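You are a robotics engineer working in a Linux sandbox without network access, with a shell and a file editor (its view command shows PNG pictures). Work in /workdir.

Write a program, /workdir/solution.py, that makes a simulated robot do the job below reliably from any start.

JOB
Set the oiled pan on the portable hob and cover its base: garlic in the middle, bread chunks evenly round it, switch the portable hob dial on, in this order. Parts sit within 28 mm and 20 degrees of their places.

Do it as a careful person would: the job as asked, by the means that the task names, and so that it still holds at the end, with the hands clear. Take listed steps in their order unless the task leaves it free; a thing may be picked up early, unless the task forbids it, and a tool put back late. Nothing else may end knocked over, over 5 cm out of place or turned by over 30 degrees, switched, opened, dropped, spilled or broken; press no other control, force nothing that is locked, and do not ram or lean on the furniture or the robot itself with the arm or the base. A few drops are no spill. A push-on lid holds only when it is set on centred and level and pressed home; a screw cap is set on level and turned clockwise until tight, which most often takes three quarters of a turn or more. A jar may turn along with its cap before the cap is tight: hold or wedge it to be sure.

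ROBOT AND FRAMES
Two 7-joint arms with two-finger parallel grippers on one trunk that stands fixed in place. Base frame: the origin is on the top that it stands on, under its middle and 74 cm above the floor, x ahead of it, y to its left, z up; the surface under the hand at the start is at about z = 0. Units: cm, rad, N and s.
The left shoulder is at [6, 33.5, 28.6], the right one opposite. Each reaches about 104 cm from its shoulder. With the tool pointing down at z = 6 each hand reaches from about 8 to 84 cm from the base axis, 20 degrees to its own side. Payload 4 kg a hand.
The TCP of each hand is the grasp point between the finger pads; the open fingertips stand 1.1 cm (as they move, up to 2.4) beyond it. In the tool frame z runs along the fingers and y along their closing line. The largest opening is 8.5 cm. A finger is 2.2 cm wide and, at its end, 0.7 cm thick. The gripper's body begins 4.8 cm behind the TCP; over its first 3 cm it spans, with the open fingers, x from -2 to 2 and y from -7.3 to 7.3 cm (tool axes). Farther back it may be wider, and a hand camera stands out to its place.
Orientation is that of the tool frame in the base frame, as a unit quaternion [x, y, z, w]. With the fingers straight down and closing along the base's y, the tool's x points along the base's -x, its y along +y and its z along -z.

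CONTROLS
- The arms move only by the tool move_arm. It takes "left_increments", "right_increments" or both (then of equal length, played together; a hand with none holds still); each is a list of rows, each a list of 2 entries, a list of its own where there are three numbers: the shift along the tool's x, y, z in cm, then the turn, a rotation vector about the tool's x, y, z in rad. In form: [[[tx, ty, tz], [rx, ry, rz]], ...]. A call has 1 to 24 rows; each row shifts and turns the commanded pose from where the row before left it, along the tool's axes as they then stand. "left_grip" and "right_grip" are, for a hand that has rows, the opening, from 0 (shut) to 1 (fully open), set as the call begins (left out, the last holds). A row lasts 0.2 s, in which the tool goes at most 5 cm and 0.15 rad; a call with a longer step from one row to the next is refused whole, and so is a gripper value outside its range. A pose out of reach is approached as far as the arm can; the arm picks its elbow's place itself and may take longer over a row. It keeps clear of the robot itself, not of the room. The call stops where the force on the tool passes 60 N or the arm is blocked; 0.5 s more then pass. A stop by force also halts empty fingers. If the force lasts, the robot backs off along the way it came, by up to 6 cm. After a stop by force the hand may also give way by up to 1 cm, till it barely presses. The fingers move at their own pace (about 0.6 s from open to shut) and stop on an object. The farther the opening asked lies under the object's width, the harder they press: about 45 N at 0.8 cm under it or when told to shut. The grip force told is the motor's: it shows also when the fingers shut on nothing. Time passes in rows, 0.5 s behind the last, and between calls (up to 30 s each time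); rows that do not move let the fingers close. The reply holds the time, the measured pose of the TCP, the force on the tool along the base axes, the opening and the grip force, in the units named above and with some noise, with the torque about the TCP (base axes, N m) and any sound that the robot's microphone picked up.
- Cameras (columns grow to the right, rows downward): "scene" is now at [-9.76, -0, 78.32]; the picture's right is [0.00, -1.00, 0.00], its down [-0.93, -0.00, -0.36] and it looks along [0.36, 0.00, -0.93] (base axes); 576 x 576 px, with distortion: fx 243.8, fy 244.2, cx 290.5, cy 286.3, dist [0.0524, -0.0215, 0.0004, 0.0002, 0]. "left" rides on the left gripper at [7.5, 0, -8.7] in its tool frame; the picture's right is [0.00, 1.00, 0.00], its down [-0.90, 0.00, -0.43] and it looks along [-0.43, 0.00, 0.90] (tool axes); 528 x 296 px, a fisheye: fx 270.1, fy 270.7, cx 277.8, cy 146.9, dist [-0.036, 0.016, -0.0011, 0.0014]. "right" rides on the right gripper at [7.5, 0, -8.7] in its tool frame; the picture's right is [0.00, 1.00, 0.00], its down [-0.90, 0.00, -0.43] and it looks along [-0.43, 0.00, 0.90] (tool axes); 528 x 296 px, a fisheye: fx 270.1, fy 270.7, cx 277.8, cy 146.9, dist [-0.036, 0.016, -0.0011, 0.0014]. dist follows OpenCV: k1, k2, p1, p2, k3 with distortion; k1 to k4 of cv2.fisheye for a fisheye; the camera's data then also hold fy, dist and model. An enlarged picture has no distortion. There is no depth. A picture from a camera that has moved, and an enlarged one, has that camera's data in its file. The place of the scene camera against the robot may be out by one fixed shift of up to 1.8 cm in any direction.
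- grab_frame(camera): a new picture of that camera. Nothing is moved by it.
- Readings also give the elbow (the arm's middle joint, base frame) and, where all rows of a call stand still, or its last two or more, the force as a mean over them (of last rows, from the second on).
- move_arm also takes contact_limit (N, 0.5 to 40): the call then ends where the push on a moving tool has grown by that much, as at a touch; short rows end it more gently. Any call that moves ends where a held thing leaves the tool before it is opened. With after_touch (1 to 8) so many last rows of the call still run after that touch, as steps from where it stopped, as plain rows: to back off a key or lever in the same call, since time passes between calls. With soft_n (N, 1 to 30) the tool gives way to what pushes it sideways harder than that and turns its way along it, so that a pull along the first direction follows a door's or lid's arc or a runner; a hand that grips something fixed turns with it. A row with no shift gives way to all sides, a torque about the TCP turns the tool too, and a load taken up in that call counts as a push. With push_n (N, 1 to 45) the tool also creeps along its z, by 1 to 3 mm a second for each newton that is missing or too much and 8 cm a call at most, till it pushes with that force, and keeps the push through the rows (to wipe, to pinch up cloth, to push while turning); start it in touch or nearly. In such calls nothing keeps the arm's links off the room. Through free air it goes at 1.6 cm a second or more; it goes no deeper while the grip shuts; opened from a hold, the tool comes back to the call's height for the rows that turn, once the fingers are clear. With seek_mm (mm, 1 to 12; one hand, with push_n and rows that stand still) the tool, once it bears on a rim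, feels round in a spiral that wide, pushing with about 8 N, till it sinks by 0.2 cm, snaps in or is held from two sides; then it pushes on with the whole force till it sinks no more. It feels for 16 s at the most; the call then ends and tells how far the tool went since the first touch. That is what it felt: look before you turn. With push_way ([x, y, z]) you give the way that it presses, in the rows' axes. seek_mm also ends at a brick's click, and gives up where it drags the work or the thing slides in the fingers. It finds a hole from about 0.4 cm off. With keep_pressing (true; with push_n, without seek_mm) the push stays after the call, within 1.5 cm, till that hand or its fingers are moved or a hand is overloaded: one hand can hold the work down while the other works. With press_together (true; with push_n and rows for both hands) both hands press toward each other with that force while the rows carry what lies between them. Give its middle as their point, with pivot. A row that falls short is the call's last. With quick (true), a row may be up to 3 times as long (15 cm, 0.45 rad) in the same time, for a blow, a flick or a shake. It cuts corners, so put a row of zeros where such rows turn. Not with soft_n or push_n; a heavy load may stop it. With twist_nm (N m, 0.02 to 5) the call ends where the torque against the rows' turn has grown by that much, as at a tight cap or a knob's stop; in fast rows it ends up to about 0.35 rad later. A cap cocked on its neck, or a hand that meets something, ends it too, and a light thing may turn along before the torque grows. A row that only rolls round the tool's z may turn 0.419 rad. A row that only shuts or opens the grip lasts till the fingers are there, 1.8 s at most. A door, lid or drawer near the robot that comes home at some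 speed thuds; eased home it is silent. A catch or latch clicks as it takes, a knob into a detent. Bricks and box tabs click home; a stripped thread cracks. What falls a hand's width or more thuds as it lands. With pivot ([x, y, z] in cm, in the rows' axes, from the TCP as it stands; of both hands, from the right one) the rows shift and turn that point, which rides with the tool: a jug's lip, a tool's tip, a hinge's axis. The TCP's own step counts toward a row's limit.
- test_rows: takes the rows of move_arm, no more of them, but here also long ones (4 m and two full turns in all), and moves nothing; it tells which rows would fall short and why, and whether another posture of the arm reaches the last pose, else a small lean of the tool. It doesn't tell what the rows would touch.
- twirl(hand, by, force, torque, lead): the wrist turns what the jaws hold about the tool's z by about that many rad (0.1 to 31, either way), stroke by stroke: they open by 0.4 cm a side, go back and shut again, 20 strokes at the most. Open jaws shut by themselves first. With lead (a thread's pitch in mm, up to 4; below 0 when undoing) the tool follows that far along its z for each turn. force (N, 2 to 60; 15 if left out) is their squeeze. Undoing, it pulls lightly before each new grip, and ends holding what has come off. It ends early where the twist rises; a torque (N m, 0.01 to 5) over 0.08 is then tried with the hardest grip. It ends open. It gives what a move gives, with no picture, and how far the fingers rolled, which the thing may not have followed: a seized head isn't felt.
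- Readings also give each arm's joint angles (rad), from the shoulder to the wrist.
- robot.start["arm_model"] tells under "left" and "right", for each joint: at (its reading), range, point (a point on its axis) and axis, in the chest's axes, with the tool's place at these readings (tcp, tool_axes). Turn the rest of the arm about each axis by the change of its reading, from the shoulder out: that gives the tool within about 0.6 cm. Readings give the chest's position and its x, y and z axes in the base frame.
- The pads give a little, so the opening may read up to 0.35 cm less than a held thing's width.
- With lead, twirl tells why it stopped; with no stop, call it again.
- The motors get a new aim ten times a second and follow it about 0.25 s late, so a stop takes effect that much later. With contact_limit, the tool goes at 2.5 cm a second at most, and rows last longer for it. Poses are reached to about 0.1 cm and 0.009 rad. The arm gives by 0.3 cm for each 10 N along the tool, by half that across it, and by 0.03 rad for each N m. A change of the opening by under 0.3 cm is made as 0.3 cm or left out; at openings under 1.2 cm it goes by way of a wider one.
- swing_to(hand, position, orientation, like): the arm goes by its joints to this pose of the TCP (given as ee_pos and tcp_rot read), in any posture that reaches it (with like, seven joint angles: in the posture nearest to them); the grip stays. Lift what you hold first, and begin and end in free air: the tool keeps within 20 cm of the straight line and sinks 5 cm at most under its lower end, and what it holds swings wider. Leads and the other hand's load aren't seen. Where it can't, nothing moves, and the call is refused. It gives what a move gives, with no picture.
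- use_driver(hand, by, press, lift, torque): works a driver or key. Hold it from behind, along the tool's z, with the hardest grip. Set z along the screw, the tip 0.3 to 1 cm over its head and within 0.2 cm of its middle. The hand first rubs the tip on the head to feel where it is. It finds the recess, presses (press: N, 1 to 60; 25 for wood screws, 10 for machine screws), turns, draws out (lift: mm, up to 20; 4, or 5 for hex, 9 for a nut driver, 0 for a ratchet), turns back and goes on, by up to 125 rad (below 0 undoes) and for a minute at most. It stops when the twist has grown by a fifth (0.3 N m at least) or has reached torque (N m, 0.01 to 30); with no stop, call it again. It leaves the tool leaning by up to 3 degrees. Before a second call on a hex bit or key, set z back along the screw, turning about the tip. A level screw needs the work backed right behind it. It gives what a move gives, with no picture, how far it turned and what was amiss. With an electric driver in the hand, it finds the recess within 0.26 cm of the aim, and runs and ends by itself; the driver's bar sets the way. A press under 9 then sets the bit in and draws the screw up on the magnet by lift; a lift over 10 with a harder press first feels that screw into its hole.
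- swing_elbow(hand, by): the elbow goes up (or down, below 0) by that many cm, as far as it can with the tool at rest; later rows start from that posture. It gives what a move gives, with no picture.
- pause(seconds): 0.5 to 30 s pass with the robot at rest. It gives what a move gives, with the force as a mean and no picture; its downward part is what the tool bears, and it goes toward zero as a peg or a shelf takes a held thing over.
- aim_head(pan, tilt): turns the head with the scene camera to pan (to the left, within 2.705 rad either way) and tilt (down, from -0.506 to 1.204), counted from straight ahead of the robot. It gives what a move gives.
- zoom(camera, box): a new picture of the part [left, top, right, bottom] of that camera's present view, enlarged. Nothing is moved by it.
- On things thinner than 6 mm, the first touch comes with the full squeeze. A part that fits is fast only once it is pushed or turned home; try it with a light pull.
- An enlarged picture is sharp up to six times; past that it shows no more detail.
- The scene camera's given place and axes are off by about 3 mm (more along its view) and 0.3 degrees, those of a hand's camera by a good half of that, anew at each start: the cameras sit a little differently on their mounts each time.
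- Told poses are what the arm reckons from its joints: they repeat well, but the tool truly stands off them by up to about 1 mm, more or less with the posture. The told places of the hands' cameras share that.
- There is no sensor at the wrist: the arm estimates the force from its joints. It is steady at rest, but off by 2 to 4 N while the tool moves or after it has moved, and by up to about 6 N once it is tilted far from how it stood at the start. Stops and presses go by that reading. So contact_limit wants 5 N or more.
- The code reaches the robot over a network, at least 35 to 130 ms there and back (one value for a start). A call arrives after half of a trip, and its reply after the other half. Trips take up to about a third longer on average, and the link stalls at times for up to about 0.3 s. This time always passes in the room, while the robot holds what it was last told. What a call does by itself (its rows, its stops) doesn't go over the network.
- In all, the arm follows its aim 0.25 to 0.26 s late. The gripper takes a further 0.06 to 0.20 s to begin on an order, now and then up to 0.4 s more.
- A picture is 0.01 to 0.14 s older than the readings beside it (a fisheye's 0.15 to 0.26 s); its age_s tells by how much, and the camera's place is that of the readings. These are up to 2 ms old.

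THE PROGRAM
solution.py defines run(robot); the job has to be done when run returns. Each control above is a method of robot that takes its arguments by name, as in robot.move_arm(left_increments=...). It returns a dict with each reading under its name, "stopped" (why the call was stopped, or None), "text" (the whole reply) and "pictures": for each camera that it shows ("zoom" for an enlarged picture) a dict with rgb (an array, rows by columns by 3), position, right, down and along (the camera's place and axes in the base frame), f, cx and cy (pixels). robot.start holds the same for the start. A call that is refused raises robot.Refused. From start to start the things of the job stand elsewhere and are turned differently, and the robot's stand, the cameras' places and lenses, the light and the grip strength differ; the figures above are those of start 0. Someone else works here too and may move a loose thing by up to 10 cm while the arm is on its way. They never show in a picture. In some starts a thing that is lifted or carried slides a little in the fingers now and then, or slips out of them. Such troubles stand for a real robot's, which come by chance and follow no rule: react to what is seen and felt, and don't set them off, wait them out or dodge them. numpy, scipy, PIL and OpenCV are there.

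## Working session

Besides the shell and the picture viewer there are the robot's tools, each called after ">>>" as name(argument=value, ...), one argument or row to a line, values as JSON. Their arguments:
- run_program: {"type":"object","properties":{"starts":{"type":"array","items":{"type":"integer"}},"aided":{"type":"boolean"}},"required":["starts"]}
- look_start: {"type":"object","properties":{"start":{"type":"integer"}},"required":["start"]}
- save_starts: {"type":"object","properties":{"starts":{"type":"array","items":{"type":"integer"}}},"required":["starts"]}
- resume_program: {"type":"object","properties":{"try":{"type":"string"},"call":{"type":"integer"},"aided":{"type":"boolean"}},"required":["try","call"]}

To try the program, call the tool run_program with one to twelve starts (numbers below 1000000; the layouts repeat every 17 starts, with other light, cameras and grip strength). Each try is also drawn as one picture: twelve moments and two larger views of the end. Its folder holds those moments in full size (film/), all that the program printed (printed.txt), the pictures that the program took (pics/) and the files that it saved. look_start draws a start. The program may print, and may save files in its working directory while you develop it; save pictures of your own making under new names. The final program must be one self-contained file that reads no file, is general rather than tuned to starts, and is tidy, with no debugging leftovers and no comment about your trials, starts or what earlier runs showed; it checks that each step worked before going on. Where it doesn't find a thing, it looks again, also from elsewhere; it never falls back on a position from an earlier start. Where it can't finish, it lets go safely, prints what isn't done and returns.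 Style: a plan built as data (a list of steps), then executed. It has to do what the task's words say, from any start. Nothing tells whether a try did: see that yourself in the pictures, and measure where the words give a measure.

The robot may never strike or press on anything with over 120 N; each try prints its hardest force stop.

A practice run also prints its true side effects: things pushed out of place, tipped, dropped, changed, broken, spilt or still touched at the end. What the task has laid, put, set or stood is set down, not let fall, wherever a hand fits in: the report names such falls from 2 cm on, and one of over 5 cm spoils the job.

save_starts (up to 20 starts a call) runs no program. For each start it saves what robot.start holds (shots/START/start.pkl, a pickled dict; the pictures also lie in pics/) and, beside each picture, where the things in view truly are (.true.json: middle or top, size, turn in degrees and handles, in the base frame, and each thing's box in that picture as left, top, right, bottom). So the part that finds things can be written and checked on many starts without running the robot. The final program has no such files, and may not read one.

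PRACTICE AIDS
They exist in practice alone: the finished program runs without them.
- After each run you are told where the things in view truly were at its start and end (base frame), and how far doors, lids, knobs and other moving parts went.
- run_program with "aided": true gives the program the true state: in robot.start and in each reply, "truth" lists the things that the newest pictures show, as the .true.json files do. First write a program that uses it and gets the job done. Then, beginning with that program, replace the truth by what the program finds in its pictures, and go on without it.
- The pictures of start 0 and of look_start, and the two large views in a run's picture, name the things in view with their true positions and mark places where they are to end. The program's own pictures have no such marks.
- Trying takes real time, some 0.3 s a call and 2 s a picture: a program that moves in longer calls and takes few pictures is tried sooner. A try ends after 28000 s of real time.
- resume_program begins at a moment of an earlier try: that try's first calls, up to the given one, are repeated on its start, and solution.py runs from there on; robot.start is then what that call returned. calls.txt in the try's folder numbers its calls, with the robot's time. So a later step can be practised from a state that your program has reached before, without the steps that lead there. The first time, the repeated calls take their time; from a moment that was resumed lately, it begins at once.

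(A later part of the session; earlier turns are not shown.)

```bash
cd /workdir; cat dev/p8_job.py
```

```text
# ------------------------------------------------------------------ the job

OVERVIEW, CLOSE_UP = 44, 25
PAN_LOOKOUTS = [(44, 38), (24, 38)], [(52, 22), (32, 22), (32, 48)]
HOB_LOOKOUTS = [(40, -8), (22, -8)], [(32, 12), (32, -28), (50, -8)]
FOOD_LOOKOUTS = ([(22, -12), (22, -38), (42, -38), (42, -12)],
                 [(32, -25), (50, -25), (32, -54), (14, -52), (14, -20), (14, 6), (50, 8)])
TOUCH = 6.0


def placed(frame, goal, far=1.3, turn=np.radians(12)):
    return np.less(apart(frame, goal), (far, turn)).all()


class Cook:
    """The steps of the job. Each looks first, does what is still to do, and raises Trouble if that fails."""

    def __init__(self, robot):
        self.left, self.right = Arm(robot, "left"), Arm(robot, "right")
        self.room = Room([self.left, self.right])
        self.kinds = {kind.name: kind for kind in (Clove(), Chunk())}
        self.white, self.load, self.surveyed = {}, None, False

    # ---- getting about

    def travel(self, arm, goal):
        if placed(arm.pose, goal, 0.15, 0.02):
            return
        balls = hand_balls(arm.opening)
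        if self.load:
            balls = np.vstack([balls, [*inv(self.load.grip)[:3, 3], self.load.part.kind.radius]])
        arm.follow(arm.route(goal, self.room.solids(arm, self.load and self.load.part), balls))
        arm.lift_elbow()

    def view(self, arm, point, distance, yaw=0.0):
        """Take the camera over a point, if there is room for the hand; tells whether there was."""
        goals = np.array([arm.aimed_at(point, distance, yaw, pitch) for pitch in (0.25, 0.1, -0.05, 0.45, -0.25)])
        usable = arm.reaches(goals[:, None]) & (clearance(self.room.solids(arm), carry_balls(goals, hand_balls(FULL_OPENING))) > 3.5)
        if usable.any():
            self.travel(arm, goals[usable.argmax()])
        return usable.any()

    def tour(self, arm, spots, level=0.0):
        """Take the arm's open hand over each spot in turn."""
        if arm.opening < FULL_OPENING - 0.3:
            arm.grip(FULL_OPENING)
        return (arm for x, y in spots if self.view(arm, np.array([x, y, level]), OVERVIEW))

    def park(self, arm):
        self.travel(arm, arm.aimed_at(np.array([26, np.sign(arm.foot[1]) * 38, 0]), OVERVIEW))

    def get_ready(self):
        for arm, y in ((self.left, 38), (self.right, -38)):
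            arm.slide(raised(arm.pose, max(38 - arm.pose[2, 3], 1)))
            arm.swing(arm.aimed_at(np.array([36, y, 0]), OVERVIEW + 3))

    # ---- the hob and its dial

    def find_hob(self):
        """Find the hob. Two views of its dial from opposite sides also tell how the camera sits on its mount."""
        arm, views = self.right, []
        for spots in HOB_LOOKOUTS:
            views += [arm.look_wide() for _ in self.tour(arm, spots)]
            self.room.hob = find_hob(views)
            if self.room.hob is not None:
                break
        else:
            raise Trouble("the hob is not to be seen")
        (first, one), (second, other) = [(self.look_at_dial(side), arm.pose) for side in (-1, 1)]
        shift = np.linalg.lstsq((other - one)[:2, :3], (first - second)[:2, 3], rcond=0.1)[0]
        if length(shift) < 0.8:
            arm.lens_shift += shift

    def look_at_dial(self, side):
        """The dial's frame, seen with the camera to the left (1) or the right (-1) of the arm."""
        arm, point = self.right, self.room.dial
        seen = self.view(arm, point, CLOSE_UP, np.arctan2(*(point - arm.shoulder)[1::-1]) + side * np.pi / 2)
        dial = find_dial(arm.look_closely(point, 4.2), point) if seen else None
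        if dial is None:
            raise Trouble("the dial's pointer is not to be seen")
        return dial

    def switch_on(self):
        arm, room, opening = self.right, self.room, 2 * DIAL_RADIUS + 1.4
        for side in (-1, -1, 1, 1):
            dial = self.look_at_dial(side)
            turn = wrapped(yaw_of(room.hob) + DIAL_ON - yaw_of(dial))
            if abs(turn) < 0.1:
                return
            tools = downward(dial[:3, 3] + (fingertip(2 * DIAL_RADIUS) - 1.4) * UP,
                             np.add.outer(turns(24), np.linspace(0, turn - 0.08, 10)))
            gaps = clearance(room.solids(arm), carry_balls(raised(tools, 2.5), hand_balls(opening + 4))).min(1)
            path = tools[np.argmax(np.where(arm.reaches(tools) & arm.reaches(raised(tools, APPROACH)), gaps, -9))]
            arm.grip(opening)
            self.travel(arm, raised(path[0], LIFT))
            arm.slide(path[0], contact_limit=2 * TOUCH)
            arm.grip(2 * DIAL_RADIUS - 0.5)
            arm.follow(line(arm.pose, path[-1], turn_step=0.06), slack=np.inf, twist_nm=0.6)
            arm.grip(opening)
            arm.slide(raised(arm.pose, LIFT))
        raise Trouble("the dial does not stay at ON")

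    # ---- the pan

    def measure_pan(self, arm, near):
        """Whether views from either side of a point show the pan there; notes its pose."""
        views = [arm.look_wide() for _ in self.tour(arm, [near[:2] + (side, 0) for side in (10, -10)], near[2])]
        pan = find_pan(views, self.white[arm], near, 4) if views else None
        if pan is not None:
            self.room.note_pan(pan)
        return pan is not None

    def find_pan(self):
        self.park(self.right)
        arm, views = self.left, []
        for spots in PAN_LOOKOUTS:
            views += [arm.look_wide() for _ in self.tour(arm, spots)]
            if not views:
                continue
            self.white.setdefault(arm, table_tone(views))
            oil, oily = find_oil(views, self.white[arm], np.array([35, 28, 0]), 34)
            near = oil[:3, 3] * [1, 1, 0]
            if HOB_TOP in self.room.levels_at(near, -4, pan=False):
                near = find_oil(views, self.white[arm], near + HOB_TOP * UP, 6)[0][:3, 3] - PAN_FLOOR * UP
            if self.measure_pan(arm, near):
                return
        raise Trouble("the pan is not to be seen")

    def pan_is_set(self):
        hob = self.room.hob
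        return self.measure_pan(self.right, hob[:3, 3]) and placed(self.room.pan, hob @ spin(2, HANDLE_HEADING), 1.8)

    def set_pan(self):
        goal = self.room.hob @ spin(2, HANDLE_HEADING)
        for _ in range(3):
            self.find_pan()
            if placed(self.room.pan, goal, 1.2, 0.1):
                break
            self.carry_pan(goal)
            if placed(self.room.pan, goal):
                break
        self.park(self.left)
        if not self.pan_is_set():
            raise Trouble("the pan is not square on the ring")

    def carry_pan(self, goal):
        arm, room = self.left, self.room
        grip, path = room.pan_move(arm, goal)
        arm.grip(3.0)
        self.travel(arm, backed(room.pan @ grip, APPROACH))
        for goal_tool in (backed(room.pan @ grip, 4), room.pan @ grip):
            arm.slide(goal_tool, contact_limit=2 * TOUCH)
            oil, oily = find_oil([arm.look()], self.white[arm], room.pan[:3, 3], 3)
            print('oil',round(oily,2),(oil-room.pan)[:2,3].round(2))
            if oily < 0.25 or length((oil - room.pan)[:2, 3]) > 1.4:
                raise Trouble("the pan has been moved")
        arm.grip(0)
        if arm.opening < 0.12:
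            raise Trouble("the fingers missed the pan's rim")
        try:
            arm.follow([frame @ grip for frame in path], slack=1.2)
        finally:
            self.lower_pan(grip)

    def lower_pan(self, grip):
        """Set the pan down on what is under it, and take the fingers off its rim."""
        arm = self.left
        pan = arm.pose @ inv(grip)
        drop = pan[2, 3] - max(self.room.levels_at(pan[:3, 3], OIL_RADIUS, pan=False))
        if arm.opening > 0.12:
            arm.slide(raised(arm.pose, -drop - 0.1), 0.4, slack=np.inf, contact_limit=8)
        self.room.pan = raised(pan, -drop)
        arm.grip(3.0)
        arm.slide(backed(arm.pose, APPROACH))

    # ---- finding the garlic and the bread

    def survey(self):
        """Find the board, the leaflet and all parts, from further places if some are missing."""
        arm, room, views, tiles = self.right, self.room, [], []
        over_pan = [room.pan[:2, 3] + (side, 0) for side in (-5, 5)] if room.pan is not None else []
        for spots in (over_pan + FOOD_LOOKOUTS[0], FOOD_LOOKOUTS[1]):
            for _ in self.tour(arm, spots):
                views.append(arm.look_wide())
                tiles.append(arm.look_sharp())
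            self.white.setdefault(arm, table_tone(views))
            room.board = find_board(views, self.white[arm])
            if room.leaflet is None:
                room.leaflet = find_leaflet([view for view in views if view.eye[0] > 35])
            wanted = {kind: sum(place[0] == name for place in PLACES) for name, kind in self.kinds.items()}
            room.parts = [part for kind, count in wanted.items() for part in self.parts_in(tiles, kind, count)]
            if len(room.parts) == len(PLACES):
                break
        self.surveyed = True

    def sights(self, kind, pictures, near, most=4):
        showing = [picture for picture in pictures if picture.shows(near, picture.focal[0] * 1.5 / length(near - picture.eye))]
        return [Sight(kind, picture, self.white[self.right], near, self.room.covers(near))
                for picture in sorted(showing, key=lambda picture: length(picture.eye - near))[:most]]

    def parts_in(self, tiles, kind, count):
        """The most convincing parts of a kind that some pictures show: where they were last seen, or anywhere else."""
        room, found = self.room, []
        for frame in [part.frame for part in room.parts if part.kind is kind]:
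            if sights := self.sights(kind, tiles, frame[:3, 3], 3):
                again = refit_part(sights, frame, [0.2, 0.2, 0, 0, 0, 0.12])
                if quality(sights, again) > kind.convincing:
                    found.append((frame if placed(again, frame, 0.4, 0.17) else again, quality(sights, again) + 0.1))
        for tile in tiles if len(found) < count else ():
            pixel = (tile.eye[2] - 2) / tile.focal[0]
            for at in kind.likely_pixels(tile.rgb, self.white[self.right], pixel):
                for near in room.places_under(tile, at, kind.stand):
                    if any(length(near - frame[:3, 3]) < 1.5 for frame, _ in found) or not tile.shows(near, 1.5 / pixel):
                        continue
                    sights = self.sights(kind, tiles, near, 3)
                    frame = sights and fit_part(kind, sights, near, room.levels_at(near))
                    if sights and room.could_hold(frame[:3, 3]):
                        found.append((frame, quality(sights, frame) + 0.03 * len(sights)))
        parts = []
        for frame, merit in sorted(found, key=lambda pair: -pair[1]):
            if merit > 0.8 * kind.convincing and all(length((frame - part.frame)[:3, 3]) > kind.radius for part in parts):
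                parts.append(Part(kind, frame))
        return parts[:count]

    def examine(self, part):
        """Fit a part's pose to close views of it; one that leans gets more views."""
        arm, room, kind = self.right, self.room, part.kind
        near, pictures = part.frame[:3, 3], []
        for count in (2, 4):
            while len(pictures) < count:
                self.travel(arm, room.next_view(arm, part, CLOSE_UP, pictures))
                pictures.append(arm.look_closely(near, 5.2))
            sights = self.sights(kind, pictures, near)
            frame = fit_part(kind, sights, near, room.levels_at(near))
            if quality(sights, frame) > kind.convincing and tilt_of(frame) < 0.1:
                break
        if quality(sights, frame) < kind.convincing:
            raise Trouble(f"a {kind.name} is not where it was seen")
        part.frame = frame

    def glance(self, part):
        """Whether one look from where the hand is shows a part about where it is thought to be; corrects its pose."""
        near = part.frame[:3, 3]
        sights = self.sights(part.kind, [self.right.look_closely(near, 4.6)], near)
        if not sights:
            return False
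        frame = refit_part(sights, part.frame, [0.2, 0.2, 0, 0, 0, 0.12])
        if quality(sights, frame) < part.kind.convincing or not placed(frame, part.frame, 0.7, 0.25):
            return False
        part.frame = frame
        return True

    # ---- moving them

    def reach_for(self, move):
        """Bring the open fingers before a part; tells whether it still lies as it did when the move was planned."""
        arm, part, planned = self.right, move.part, move.part.frame
        arm.grip(move.width + 2 * move.gap)
        self.travel(arm, backed(planned @ move.grip, APPROACH))
        if self.glance(part):
            part.frame = between(planned, part.frame, 0.4)
        else:
            self.examine(part)
            self.travel(arm, backed(planned @ move.grip, APPROACH))
        return placed(part.frame, planned, 0.7, 0.25)

    def pick(self, move):
        arm, part = self.right, move.part
        tool = part.frame @ move.grip
        arm.slide(backed(tool, 3.5))
        arm.slide(tool, slack=0.35, contact_limit=TOUCH)
        for opening in np.arange(move.width - part.kind.squeeze, part.kind.widths.min() - 0.9, -0.31):
            arm.grip(opening)
            if arm.squeeze > 1.6:
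                break
        if arm.squeeze < 0.8:
            raise Trouble(f"the fingers found no {part.kind.name}")
        self.load = move
        arm.slide(raised(arm.pose, LIFT), 1.5)

    def look_in_hand(self):
        arm, move = self.right, self.load
        frame = arm.pose @ inv(move.grip)
        picture = arm.look_closely(frame[:3, 3], 4.2)
        if arm.squeeze < 0.3:
            raise Trouble(f"the {move.part.kind.name} has slipped")

    def put(self, goal):
        """Set the part in the hand down at a pose, and take the fingers off it."""
        arm, move = self.right, self.load
        self.travel(arm, raised(goal @ move.grip, LIFT))
        self.look_in_hand()
        tool = raised(goal @ move.grip, 0.1)
        arm.slide(raised(tool, 3.0))
        arm.slide(tool, 0.4, slack=1.5, contact_limit=TOUCH)
        for gap in (RELEASE_GAP, 0.3, 0.5):
            arm.grip(max(move.width + 2 * gap, arm.opening + 0.35))
            if arm.squeeze < 0.3:
                break
        move.part.frame, self.load = goal, None
        arm.follow(line(arm.pose, backed(arm.pose, 3), 1.2) + line(backed(arm.pose, 3), backed(arm.pose, APPROACH)))

    def goal_of(self, place):
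        name, frame = place
        return raised(self.room.pan @ spin(2, -HANDLE_HEADING) @ frame, PAN_FLOOR + self.kinds[name].stand)

    def part_at(self, place):
        return next((part for part in self.room.parts
                     if part.kind.name == place[0] and placed(part.frame, self.goal_of(place))), None)

    def take_stock(self):
        if not self.pan_is_set():
            self.set_pan()
        self.survey()

    def lay(self, place):
        """Bring a part to a place in the pan: at once if one grip suits both ends, else by way of a free spot."""
        if not self.surveyed:
            self.take_stock()
        arm, room, goal, aside = self.right, self.room, self.goal_of(place), None
        for _ in range(8):
            if self.part_at(place):
                return
            settled = [self.part_at(other) for other in PLACES]
            spare = [part for part in room.parts if part not in settled]
            in_the_way = [part for part in spare if length((part.frame - goal)[:2, 3]) < 4]
            choice = in_the_way or [part for part in spare if part.kind.name == place[0]]
            if not choice:
                raise Trouble(f"no {place[0]} is to be seen")
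            part = room.choose(arm, choice, goal, sum(map(bool, settled)) > len(PLACES) / 2)
            if part is not aside:
                self.examine(part)
            if self.part_at(place):
                return
            direct = part.kind.name == place[0] and room.move_to(arm, part, goal, 8.0 if part is aside else 5.0)
            move = direct or room.move_aside(arm, part, goal)
            if not move:
                raise Trouble(f"the fingers cannot get at a {part.kind.name}")
            if self.reach_for(move):
                self.pick(move)
                self.put(move.goal)
                if not direct or not self.glance(part):
                    self.examine(part)
                    aside = part
        raise Trouble(f"the {place[0]} does not stay in its place")

    def check_base(self):
        """Look at the pan and all that is in it afresh, and put right what has shifted."""
        self.take_stock()
        for place in PLACES:
            self.lay(place)

    # ---- after trouble, and at the end

    def let_go(self):
        """Put back what the right hand holds, and draw both hands up."""
        self.surveyed = False
        if self.load and self.right.squeeze > 0.3:
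            self.put(self.load.part.frame)
        self.load = None
        for arm in (self.left, self.right):
            if arm.pose[2, 3] < 18:
                arm.grip(arm.opening + 0.5)
                arm.slide(backed(arm.pose, 5), slack=np.inf)
                arm.slide(raised(arm.pose, max(24 - arm.pose[2, 3], 1)), slack=np.inf)

    def withdraw(self):
        for arm in (self.right, self.left):
            self.park(arm)


PLACES = [("garlic clove", spin(2, GARLIC_HEADING))] + [
    ("bread chunk", spin(2, np.radians(turn)) @ pose((radius, 0, 0))) for radius, turn in BREAD_PLACES]

PLAN = [
    ("raise the hands", Cook.get_ready),
    ("find the hob", Cook.find_hob),
    ("find the garlic and the bread", Cook.survey),
    ("set the pan on the hob", Cook.set_pan),
    *[(f"lay a {place[0]} in place {number}", Cook.lay, place) for number, place in enumerate(PLACES)],
    ("check the pan's base", Cook.check_base),
    ("switch the hob on", Cook.switch_on),
    ("draw the hands back", Cook.withdraw),
]
LET_GO = "let go", Cook.let_go
RETRIES = 5


def run(robot):
    cook = Cook(robot)

    def succeeds(title, action, *details):
        try:
            action(cook, *details)
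        except (Trouble, robot.Refused) as trouble:
            print(f"{title}: {trouble}")
            return False
        return True

    for number, step in enumerate(PLAN):
        if not succeeds(*step) and not any(succeeds(*LET_GO) and succeeds(*step) for _ in range(RETRIES)):
            if succeeds(*LET_GO):
                succeeds(*PLAN[-1])
            print("Not done:", "; ".join(title for title, *_ in PLAN[number:]))
            return
    print("Done: the pan is on the hob with its base covered, and the hob is on.")
```

```bash
cd /workdir; cat dev/p6_parts.py dev/p7_room.py
```

```text
# ------------------------------------------------------------------ the two kinds of part

FINEST_PIXEL = 0.05
PART_GIVE = 0.25


class Kind:
    """A kind of part: its hull, and the grips that hold it."""

    def __init__(self, corners):
        self.corners, self.planes = corners, ConvexHull(corners).equations
        self.stand, self.radius = -corners[:, 2].min(), length(corners).max()
        shallow = [(grip, width, cost + 1.5) for grip, width, cost in self.grips_on(np.maximum(corners, [-9, -9, -0.5]))
                   if grip[2, 2] < -0.7 and self.stand > 1]
        self.grips, self.widths, self.costs = map(np.array, zip(*self.grips_on(corners), *shallow))

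    def grips_on(self, corners):
        """Tool poses in the part's frame whose pads meet opposite corners, with their widths and drawbacks."""
        for yaw, roll in product(turns(24), np.radians(np.arange(-75, 91, 15))):
            axes = spin(2, yaw) @ spin(0, roll)
            local = corners @ axes[:3, :3]
            weights = np.exp(np.outer([-1, 1], local[:, 1]) / 0.12)
            touches = weights @ local / weights.sum(1, keepdims=True)
            touches[:, 1] = local[:, 1].min(), local[:, 1].max()
            width, middle = np.ptp(local[:, 1]), touches.mean(0)
            skew = length(np.diff(touches[:, ::2], axis=0)[0]) / width
            if skew > self.most_skew:
                continue
            for pitch, depth, aside in product(turns(24), (0.35, 0.6, 0.9, 1.3), (-0.45, 0, 0.45)):
                grip = axes @ pose(middle) @ spin(1, pitch) @ pose((aside, 0, depth - fingertip(width - 0.3)))
                cost = 4 * skew + 0.4 * length(middle) + 1.2 * max(0.9 - depth, 0) + 0.6 * abs(aside)
                yield grip, width, cost + 4 * max(width / self.radius - 1.5, 0)

    def solid(self, frame):
        planes = self.planes @ inv(frame)

        def distance(points):
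            result = length(points - frame[:3, 3]) - self.radius
            close = result < 1.5
            result[close] = np.maximum(result[close], (points[close] @ planes[:, :3].T + planes[:, 3]).max(-1))
            return result + PART_GIVE
        return distance


class Chunk(Kind):
    """Bread is known by its crumb and crust, pixel by pixel."""
    name, steepest, convincing, clearly_better = "bread chunk", np.pi / 2, 0.65, 1.06
    most_skew, squeeze = 0.42, 0.42

    def __init__(self):
        super().__init__(CHUNK_HULL)

    def evidence(self, rgb, white, visible):
        other, crumb, crust, cut = np.moveaxis(bread_shares(rgb, white), -1, 0) * visible
        return [row_sums(gain) for gain in (visible, crumb + cut / 2 - other, crust - crumb - cut / 2, (cut - crumb) / 2)]

    def agreement(self, evidence, project, pixel):
        """How much of the picture each pose explains, and how much it could explain at best."""
        rim = outline(project(self.corners))
        most, total = (enclosed(sums, rim)[0] for sums in evidence[:2])
        for sums, face in zip(evidence[2:], (CHUNK_CRUST, CHUNK_CUT)):
            gain, area = enclosed(sums, project(face))
            total += gain * (area > 0)
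        return total * pixel ** 2 / 14, most * pixel ** 2 / 14

    def likely_pixels(self, rgb, white, pixel):
        return peaks(blurred(1 - bread_shares(rgb, white)[..., 0], 1.0 / pixel), 1.4 / pixel, 0.35, 14)


class Clove(Kind):
    """Garlic is as pale as the table, so it is known by its outline."""
    name, steepest, convincing, clearly_better = "garlic clove", 0.6, 0.55, 1.22
    most_skew, squeeze = 0.7, 0.34

    def __init__(self):
        super().__init__(np.array([[x, y + wide * np.cos(turn), max(z + high * np.sin(turn), CLOVE_FLAT)]
                                   for x, y, z, wide, high in CLOVE_SECTIONS for turn in turns(12)]))

    def evidence(self, rgb, white, visible):
        return row_sums(visible), row_sums(unlike_garlic(rgb, white) * visible), edge_field(rgb) * visible[..., None]

    def agreement(self, evidence, project, pixel):
        """How much of the picture each pose explains, and how much it could explain at best."""
        rim = outline(project(self.corners))
        (seen, area), (unlike, _) = (enclosed(sums, rim) for sums in evidence[:2])
        return edge_support(evidence[2], rim) - unlike / area, seen / area

    def likely_pixels(self, rgb, white, pixel):
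        field, half = edge_field(rgb), int(2 / pixel)
        best = np.zeros(rgb.shape[:2], np.float32)
        for yaw in turns(36):
            rim = outline(carry(spin(2, yaw), self.corners)[None, :, :2] * [1, -1] / pixel)[0]
            edges = np.roll(rim, -1, 0) - rim
            doubled = 2 * np.arctan2(edges[:, 1], edges[:, 0])
            kernel = np.zeros((2 * half + 1, 2 * half + 1, 2), np.float32)
            np.add.at(kernel, tuple(np.rint(rim + edges / 2 + half).astype(int).T[::-1]),
                      heading(doubled)[:, :2] * length(edges)[:, None] / length(edges).sum())
            best = np.maximum(best, sum(cv2.filter2D(field[..., i], -1, kernel[..., i]) for i in range(2)))
        return peaks(best - blurred(unlike_garlic(rgb, white), 0.5 / pixel), 1.5 / pixel, 0.25, 3)


class Sight:
    """What one picture tells about the pose of a part near a point. Pixels on the covers tell nothing."""

    def __init__(self, kind, picture, white, near, covers=()):
        self.kind, self.picture = kind, picture.around(near, kind.radius + 2.5, FINEST_PIXEL)
        self.pixel = length(near - picture.eye) / self.picture.focal[0]
        visible = np.ones(self.picture.rgb.shape[:2], np.uint8)
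        for cover in covers:
            shown = cover[(cover - picture.eye) @ picture.axes[2] > 3]
            if len(shown) > 2:
                cv2.fillConvexPoly(visible, cv2.convexHull(self.picture.pixels(shown).astype(np.int32)), 0)
        self.evidence = kind.evidence(self.picture.rgb, white, visible.astype(np.float32))

    def agreement(self, frames):
        return self.kind.agreement(self.evidence, lambda points: self.picture.pixels(carry(frames, points)), self.pixel)


def explained(sights, frames):
    return np.mean([sight.agreement(frames)[0] for sight in sights], axis=0)


def quality(sights, frame):
    """The share of what is in view of a part that looks as it should at this pose."""
    total, most = np.sum([sight.agreement(frame[None]) for sight in sights], axis=0)[:, 0]
    return total / max(most, 0.4 * len(sights))


def fit_part(kind, sights, near, levels):
    """The pose of a part near a point: standing on one of the levels, unless another pose is clearly better."""
    random, count = np.random.default_rng(0), 3000
    angles = random.uniform(-1, 1, (2, count, 3)) * np.array([[[np.pi, 0, 0]], [[np.pi, kind.steepest, np.pi]]])
    frames = np.tile(np.eye(4), (2, count, 1, 1))
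    frames[..., :3, :3] = Rotation.from_euler("ZYX", angles.reshape(-1, 3)).as_matrix().reshape(2, count, 3, 3)
    frames[..., :3, 3] = near + random.normal(0, 0.35, (2, count, 3))
    frames[0, :, 2, 3] = kind.stand + random.choice(levels, count)
    best = []
    for seeds, keep, spread in zip(frames, (6, 16), ([0.2, 0.2, 0.05, 0, 0, 0.15], [0.22] * 6)):
        seeds = np.concatenate([seeds[np.argsort(-explained(sights, seeds))[:keep]], *[[frame] for frame, _ in best]])
        tried, scores = polished(lambda batch: explained(sights, batch), seeds, spread)
        best.append((tried[scores.argmax()], scores.max()))
    (standing, standing_score), (free, free_score) = best
    return free if free_score > standing_score * kind.clearly_better and free[2, 2] < np.cos(0.12) else standing


def refit_part(sights, frame, spread):
    """A known pose, corrected by no more than the pictures call for."""
    def score(frames):
        shift, turn = length(frames[:, :3, 3] - frame[:3, 3]), 3 - np.einsum("nij,ij->n", frames[:, :3, :3], frame[:3, :3])
        return explained(sights, frames) - 0.03 * shift - 0.08 * np.sqrt(np.abs(turn))

    tried, scores = polished(score, np.array([frame] * 6), spread)
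    return tried[scores.argmax()]


# ------------------------------------------------------------------ the room, and ways to move things in it

APPROACH, LIFT = 8.0, 5.0
FINGER_GAPS = {0.7: 0.0, 0.35: 0.8}
RELEASE_GAP = 0.15
SURFACE_TRUST = 0.15
PAN_BALLS = np.array([(*(radius * heading(turn))[:2], z, size) for turn in turns(24)
                      for radius, z, size in ((OIL_RADIUS, 0.4, 0.4), (RIM_RADIUS, RIM_HEIGHT, 0.1))]
                     + [(*point, HANDLE_RADIUS) for point in np.linspace(*HANDLE, 7)])


@dataclass(eq=False)
class Part:
    kind: Kind
    frame: np.ndarray


@dataclass(eq=False)
class Move:
    """How a part is gripped (the tool's pose in its frame, the width, the fingers' gap) and where it is put."""
    part: Part
    grip: np.ndarray
    width: float
    gap: float
    goal: np.ndarray
    cost: float


def pan_solid(frame):
    back = inv(frame)

    def distance(points):
        local = carry(back, points)
        section = np.stack([length(local[..., :2]), local[..., 2]], -1)
        wall = off_segment(section, (OIL_RADIUS + 0.2, PAN_FLOOR), (RIM_RADIUS - 0.15, RIM_HEIGHT)) - 0.15
        base = beyond(section - (OIL_RADIUS, PAN_FLOOR - SURFACE_TRUST))
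        return np.min([wall, base, off_segment(local, *HANDLE) - HANDLE_RADIUS], axis=0)
    return distance


class Room:
    """Where things stand, as far as they have been seen."""

    def __init__(self, arms):
        self.arms, self.parts = arms, []
        self.hob = self.pan = self.board = self.leaflet = None
        self.left_edge = None

    def note_pan(self, frame):
        """The room is taken to be bare no farther to the left than the pan or the left arm have been seen to reach."""
        self.pan = frame
        reach = carry(frame, PAN_BALLS[:, :3])[:, 1].max() + 4
        self.left_edge = max(self.left_edge or self.arms[0].shoulder[1] + 18, reach)

    def solids(self, arm, without=None, carried=()):
        """All that this arm must keep off."""
        found = [lambda points: points[..., 2] + SURFACE_TRUST, column(np.zeros(3), 6, 10), column(np.zeros(3), 4, 90)]
        found += [column(other.foot, 6, other.shoulder[2] + 6) for other in self.arms]
        found += [other.solid() for other in self.arms if other is not arm]
        if self.hob is not None:
            found += [block(self.hob, *HOB_CORNERS), column(self.dial, DIAL_RADIUS, self.dial[2])]
        if self.board is not None:
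            found.append(block(self.board, (-BOARD_HALF, -BOARD_HALF, -BOARD_TOP), (BOARD_HALF, BOARD_HALF, -SURFACE_TRUST)))
        if self.leaflet is not None:
            found.append(block(self.leaflet, (-0.2, -LEAFLET_HALF - 2.5, -3), (8, LEAFLET_HALF + 2.5, LEAFLET_LENGTH)))
        if self.pan is not None:
            found.append(lambda points: self.left_edge - points[..., 1])
            found += [pan_solid(self.pan)] if without is not self.pan else []
        return found + [part.kind.solid(part.frame) for part in self.parts if part is not without and part not in carried]

    @property
    def dial(self):
        return carry(self.hob, DIAL[None])[0]

    def in_pan(self, point):
        return self.pan is not None and length(point[:2] - self.pan[:2, 3]) < RIM_RADIUS

    def levels_at(self, point, margin=1.0, pan=True):
        """The heights of the surfaces on which something at this point may stand."""
        if pan and self.in_pan(point):
            return [self.pan[2, 3] + PAN_FLOOR]
        tops = [(self.hob, *HOB_CORNERS)]
        tops += [(self.board, (-BOARD_HALF, -BOARD_HALF), (BOARD_HALF, BOARD_HALF))] if self.board is not None else []
        offs = [block(frame, (*low[:2], -99), (*high[:2], 99))(point[None])[0] for frame, low, high in tops]
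        return [top[0][2, 3] for top, off in zip(tops, offs) if off < margin] + ([0.0] if min(offs) > -margin else [])

    def could_hold(self, point):
        """Whether a part could lie here: not far above a surface, and not on the dial or in the leaflet's print."""
        in_print = self.leaflet is not None and block(self.leaflet, (-0.5, -LEAFLET_HALF - 2, -9), (40, LEAFLET_HALF + 2, 40))(point[None])[0] < 0
        in_robot = min(length((point - foot)[:2]) for foot in (np.zeros(3), *(arm.foot for arm in self.arms))) < 6
        return (not in_print and not in_robot and length(point - self.dial) > 2.5
                and any(0 < point[2] - level < 4.5 for level in self.levels_at(point, 2.5)))

    def places_under(self, picture, pixel, height):
        """The points at a height above some surface that a pixel may show."""
        levels = {0.0, BOARD_TOP, HOB_TOP} | ({self.pan[2, 3] + PAN_FLOOR} if self.pan is not None else set())
        points = [picture.ground(pixel, level + height) for level in sorted(levels)]
        return [point for point, level in zip(points, sorted(levels)) if level in self.levels_at(point) and self.could_hold(point)]

    def covers(self, point):
        """The outlines of things that can hide a part at this point, or be taken for a piece of it."""
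        (x0, y0, _), (x1, y1, _) = HOB_CORNERS
        found = [carry(part.frame, part.kind.corners) for part in self.parts if 2.4 < length(part.frame[:3, 3] - point) < 7.5]
        if point[2] < HOB_TOP:
            found.append(carry(self.hob, lattice(np.linspace(x0, x1, 9), np.linspace(y0, y1, 9)).reshape(-1, 3)))
        if self.pan is not None and not self.in_pan(point):
            found.append(carry(self.pan, RIM_RADIUS * heading(turns(24)) + RIM_HEIGHT * UP))
        return found

    def free_spot(self, arm, part):
        """A level place with room round it, where the arm is at ease."""
        points = lattice(np.arange(20, 56, 1.5), np.arange(-45, 0, 1.5)).reshape(-1, 3)
        levels = [self.levels_at(point, 4.0) for point in points]
        points = np.array([point + level[0] * UP for point, level in zip(points, levels) if level in ([0.0], [BOARD_TOP])])
        balls = np.array([(*(radius * heading(turn))[:2], 2.5, 0) for turn in turns(12) for radius in (0, 3, 6, 9, 12)])
        gaps = np.array([clearance(self.solids(arm, part), carry_balls(pose(points), ball[None])) for ball in balls])
        crowding = (np.maximum(1 - gaps, 0).T / (2 + length(balls[:, :2])) ** 2).sum(1)
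        return points[np.argmin(100 * crowding + 0.2 * abs(length(points - arm.shoulder * [1, 1, 0]) - 36))]

    def next_view(self, arm, part, distance, pictures):
        """A tool pose near the present one from which a part is in plain sight, and from another side than before."""
        point, solids = part.frame[:3, 3], self.solids(arm, part)
        tools = np.array([arm.aimed_at(point, distance, yaw, pitch)
                          for yaw in turns(18) for pitch in (0.25, -0.05, -0.35, -0.65, 0.55, 0.8)])
        ways = ((tools @ arm.mount)[:, :3, 3] - point) / distance
        lines = np.pad(point + ways[:, None] * np.arange(2.5, 20, 1.0)[:, None], [(0, 0), (0, 0), (0, 1)])
        costs = (2 * np.maximum(2.0 - clearance(solids, lines), 0) + np.arccos(np.minimum(ways[:, 2], 1))
                 + 0.15 * np.abs(arm.angles(tools) - arm.angles(arm.pose)).sum(1))
        for picture in pictures:
            costs += 6 * np.maximum(0.55 - length(ways - (picture.eye - point) / distance), 0)
        usable = arm.reaches(tools[:, None]) & (clearance(solids, carry_balls(tools, hand_balls(arm.opening))) > 2)
        if not usable.any():
            raise Trouble(f"the camera cannot get near a {part.kind.name}")
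        return tools[usable][costs[usable].argmin()]

    def access(self, arm, part, tools, widths, gap, least=0.15):
        """How cramped the hand is at each tool pose and on its ways to and from it; infinite where it cannot be."""
        solids, balls = self.solids(arm, part), hand_balls(widths, gap)
        ways = np.stack([backed(tools, APPROACH), backed(tools, 4), backed(tools, 2), tools,
                         raised(tools, 2), raised(tools, LIFT)], 1)
        room = np.where(arm.reaches(ways), 1.0, -1.0)
        for way in (3, 2, 4, 1, 5, 0):
            able = room > least
            room[able] = np.minimum(room[able], clearance(solids, carry_balls(ways[able, way], balls[able])))
        return np.where(room > least, 6 * np.maximum(0.65 - room, 0) ** 2 + np.maximum(0.65 - room, 0), np.inf)

    def best_move(self, arm, part, rests, spots, limit):
        """The least awkward move under a cost limit, or None. Each grip puts the part at its rest on one of the spots."""
        kind = part.kind
        picks, puts = part.frame @ kind.grips, rests @ kind.grips
        slants = np.pi - np.array([tilt_of(picks), tilt_of(puts)])
        costs = kind.costs + 1.2 * (slants ** 2).sum(0) + lean_cost(rests)
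        order = np.array([i for i in np.argsort(costs) if costs[i] < limit and slants[:, i].max() < 1.35], int)
        best = None
        for batch, (gap, dearer) in product(np.array_split(order, len(order) // 300 + 1), FINGER_GAPS.items()):
            batch = batch[costs[batch] + dearer < limit]
            picked = costs[batch] + dearer + self.access(arm, part, picks[batch], kind.widths[batch], gap)
            for spot in spots:
                batch, picked = batch[picked < limit], picked[picked < limit] + 0.1
                total = picked + self.access(arm, part, spot @ puts[batch], kind.widths[batch], RELEASE_GAP)
                if len(total) and total.min() < limit:
                    i, limit = batch[total.argmin()], total.min()
                    best = Move(part, kind.grips[i], kind.widths[i], gap, spot @ rests[i], limit)
        return best

    def move_to(self, arm, part, goal, limit=5.0):
        """A move that sets the part level on its goal, or just beside it where the neighbours crowd that."""
        spots = goal @ pose([(0, 0, 0), (0, 0.25, 0), (0, -0.25, 0), (-0.5, 0, 0), (0, 0.6, 0), (0, -0.6, 0)])
        corners = np.pad(part.kind.corners, [(0, 0), (0, 1)])
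        free = clearance(self.solids(arm, part), carry_balls(raised(spots, 0.4), corners)) > PART_GIVE
        return self.best_move(arm, part, np.tile(np.eye(4), (len(part.kind.grips), 1, 1)), spots[free], limit)

    def choose(self, arm, parts, goal, crowded):
        """The part to take to a goal next. Those that a plain upright grip suits are saved for the crowded places."""
        def awkwardness(part):
            grips, widths = part.kind.grips, part.kind.widths
            plain = (tilt_of(grips) > np.pi - 0.1) & (abs(grips[:, 1, 1]) > 0.99)
            return min(self.access(arm, part, part.frame @ grips[plain], widths[plain], max(FINGER_GAPS)).min(), 9) + 9 * tilt_of(part.frame)

        parts = sorted(parts, key=awkwardness)
        for part in parts if crowded else parts[::-1]:
            if len(parts) == 1 or self.move_to(arm, part, goal, 3.5):
                return part
        return next((part for part in parts if self.move_aside(arm, part, goal)), parts[0])

    def spots_before(self, arm, part, goal):
        """Frames on a free spot, first those from which the wrist need hardly turn to take the part on to its goal."""
        spot = self.free_spot(arm, part)
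        swings = [np.arctan2(*(point - arm.shoulder)[1::-1]) for point in (spot, goal[:3, 3])]
        return upright(spot, yaw_of(goal) + swings[0] - swings[1] + np.radians([0, 45, -45, 90, -90, 135, -135, 180]))

    def move_aside(self, arm, part, goal):
        """A move to a free spot that leaves the part as near upright as one grip can."""
        rests = most_upright(part.kind, part.kind.grips, part.kind.widths)
        return self.best_move(arm, part, rests, self.spots_before(arm, part, goal), 30)

    def pan_move(self, arm, goal):
        """A grip on the pan's rim, and a path that takes the pan to its goal, turning it as far as one grip can."""
        solids, hand = self.solids(arm, self.pan), hand_balls(0.4, 1.3)
        around = self.solids(arm, self.pan, [part for part in self.parts if self.in_pan(part.frame[:3, 3])])
        height, turn = max(goal[2, 3], self.pan[2, 3]) + 2.6, wrapped(yaw_of(goal) - yaw_of(self.pan))
        lifted = raised(self.pan, height - self.pan[2, 3])
        ways = [turn, turn - np.sign(turn) * 2 * np.pi, 0.7 * turn, 0.4 * turn, 0, -0.4 * turn]
        sides = sorted(turns(24)[2:-1], key=lambda side: abs(abs(wrapped(side)) - 0.7))
        for way, side, flip, lateness in product(ways, sides, (0, np.pi), (1, 2.5, 0.4)):
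            grip = (spin(2, side) @ pose((RIM_RADIUS - 0.1, 0, RIM_HEIGHT)) @ spin(1, WALL_LEAN)
                    @ downward((0, 0, -0.8), np.pi / 2 + flip))
            shares = eased(int(max(apart(self.pan, goal)[0] / 1.6, abs(way) / 0.06)) + 4)
            places = lifted[:3, 3] + np.outer(shares, goal[:3, 3] - lifted[:3, 3]) * [1, 1, 0]
            level = upright(places, yaw_of(self.pan) + way * np.interp(shares, [0, lateness / (1 + lateness), 1], [0, 1 / (1 + lateness), 1]))
            end = raised(level[-1], goal[2, 3] - height)
            tools = np.array([backed(self.pan @ grip, APPROACH), self.pan @ grip, lifted @ grip, *(level @ grip),
                              end @ grip, backed(end @ grip, APPROACH)])
            if (arm.reaches(tools) and clearance(solids, carry_balls(tools[:2], hand)).min() > 0.4
                    and clearance(around, carry_balls(tools, hand)).min() > 0.4
                    and clearance(around, carry_balls(np.array([*level, raised(end, 0.5)]), PAN_BALLS)).min() > 0.4):
                return grip, line(self.pan, lifted, 1.2) + list(level)
        raise Trouble("no grip on the pan's rim can take it to the hob")


def lean_cost(rests):
    """The drawback of letting go of a part that leans: from far enough over it may not right itself."""
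    return 3 * tilt_of(rests) + 2 * ramp(tilt_of(rests), 0.3, 0.7)


def most_upright(kind, grips, widths):
    """For each grip, the part's pose on the plane z = 0 that leans least while the hand stays off that plane."""
    axes = np.cross(grips[:, :3, 2], -UP) + [1e-6, 0, 0]
    rests, open_ = np.tile(spin(0, np.pi), (len(grips), 1, 1)), np.arange(len(grips))
    for lean in np.radians(np.arange(0, 120, 8)):
        frames = pose(np.zeros((len(open_), 3)), Rotation.from_rotvec(lean * axes[open_] / length(axes[open_])[:, None]).as_matrix())
        frames = raised(frames, -(frames[:, 2, :3] @ kind.corners.T).min(1))
        rows, balls = (frames @ grips[open_])[:, 2], hand_balls(widths[open_], RELEASE_GAP)
        heights = (balls[..., :3] @ rows[:, :3, None])[..., 0] + rows[:, 3:] - 1.25 * balls[..., 3]
        fits = heights.min(1) > 0.1
        rests[open_[fits]], open_ = frames[fits], open_[~fits]
        if not len(open_):
            break
    return rests
```

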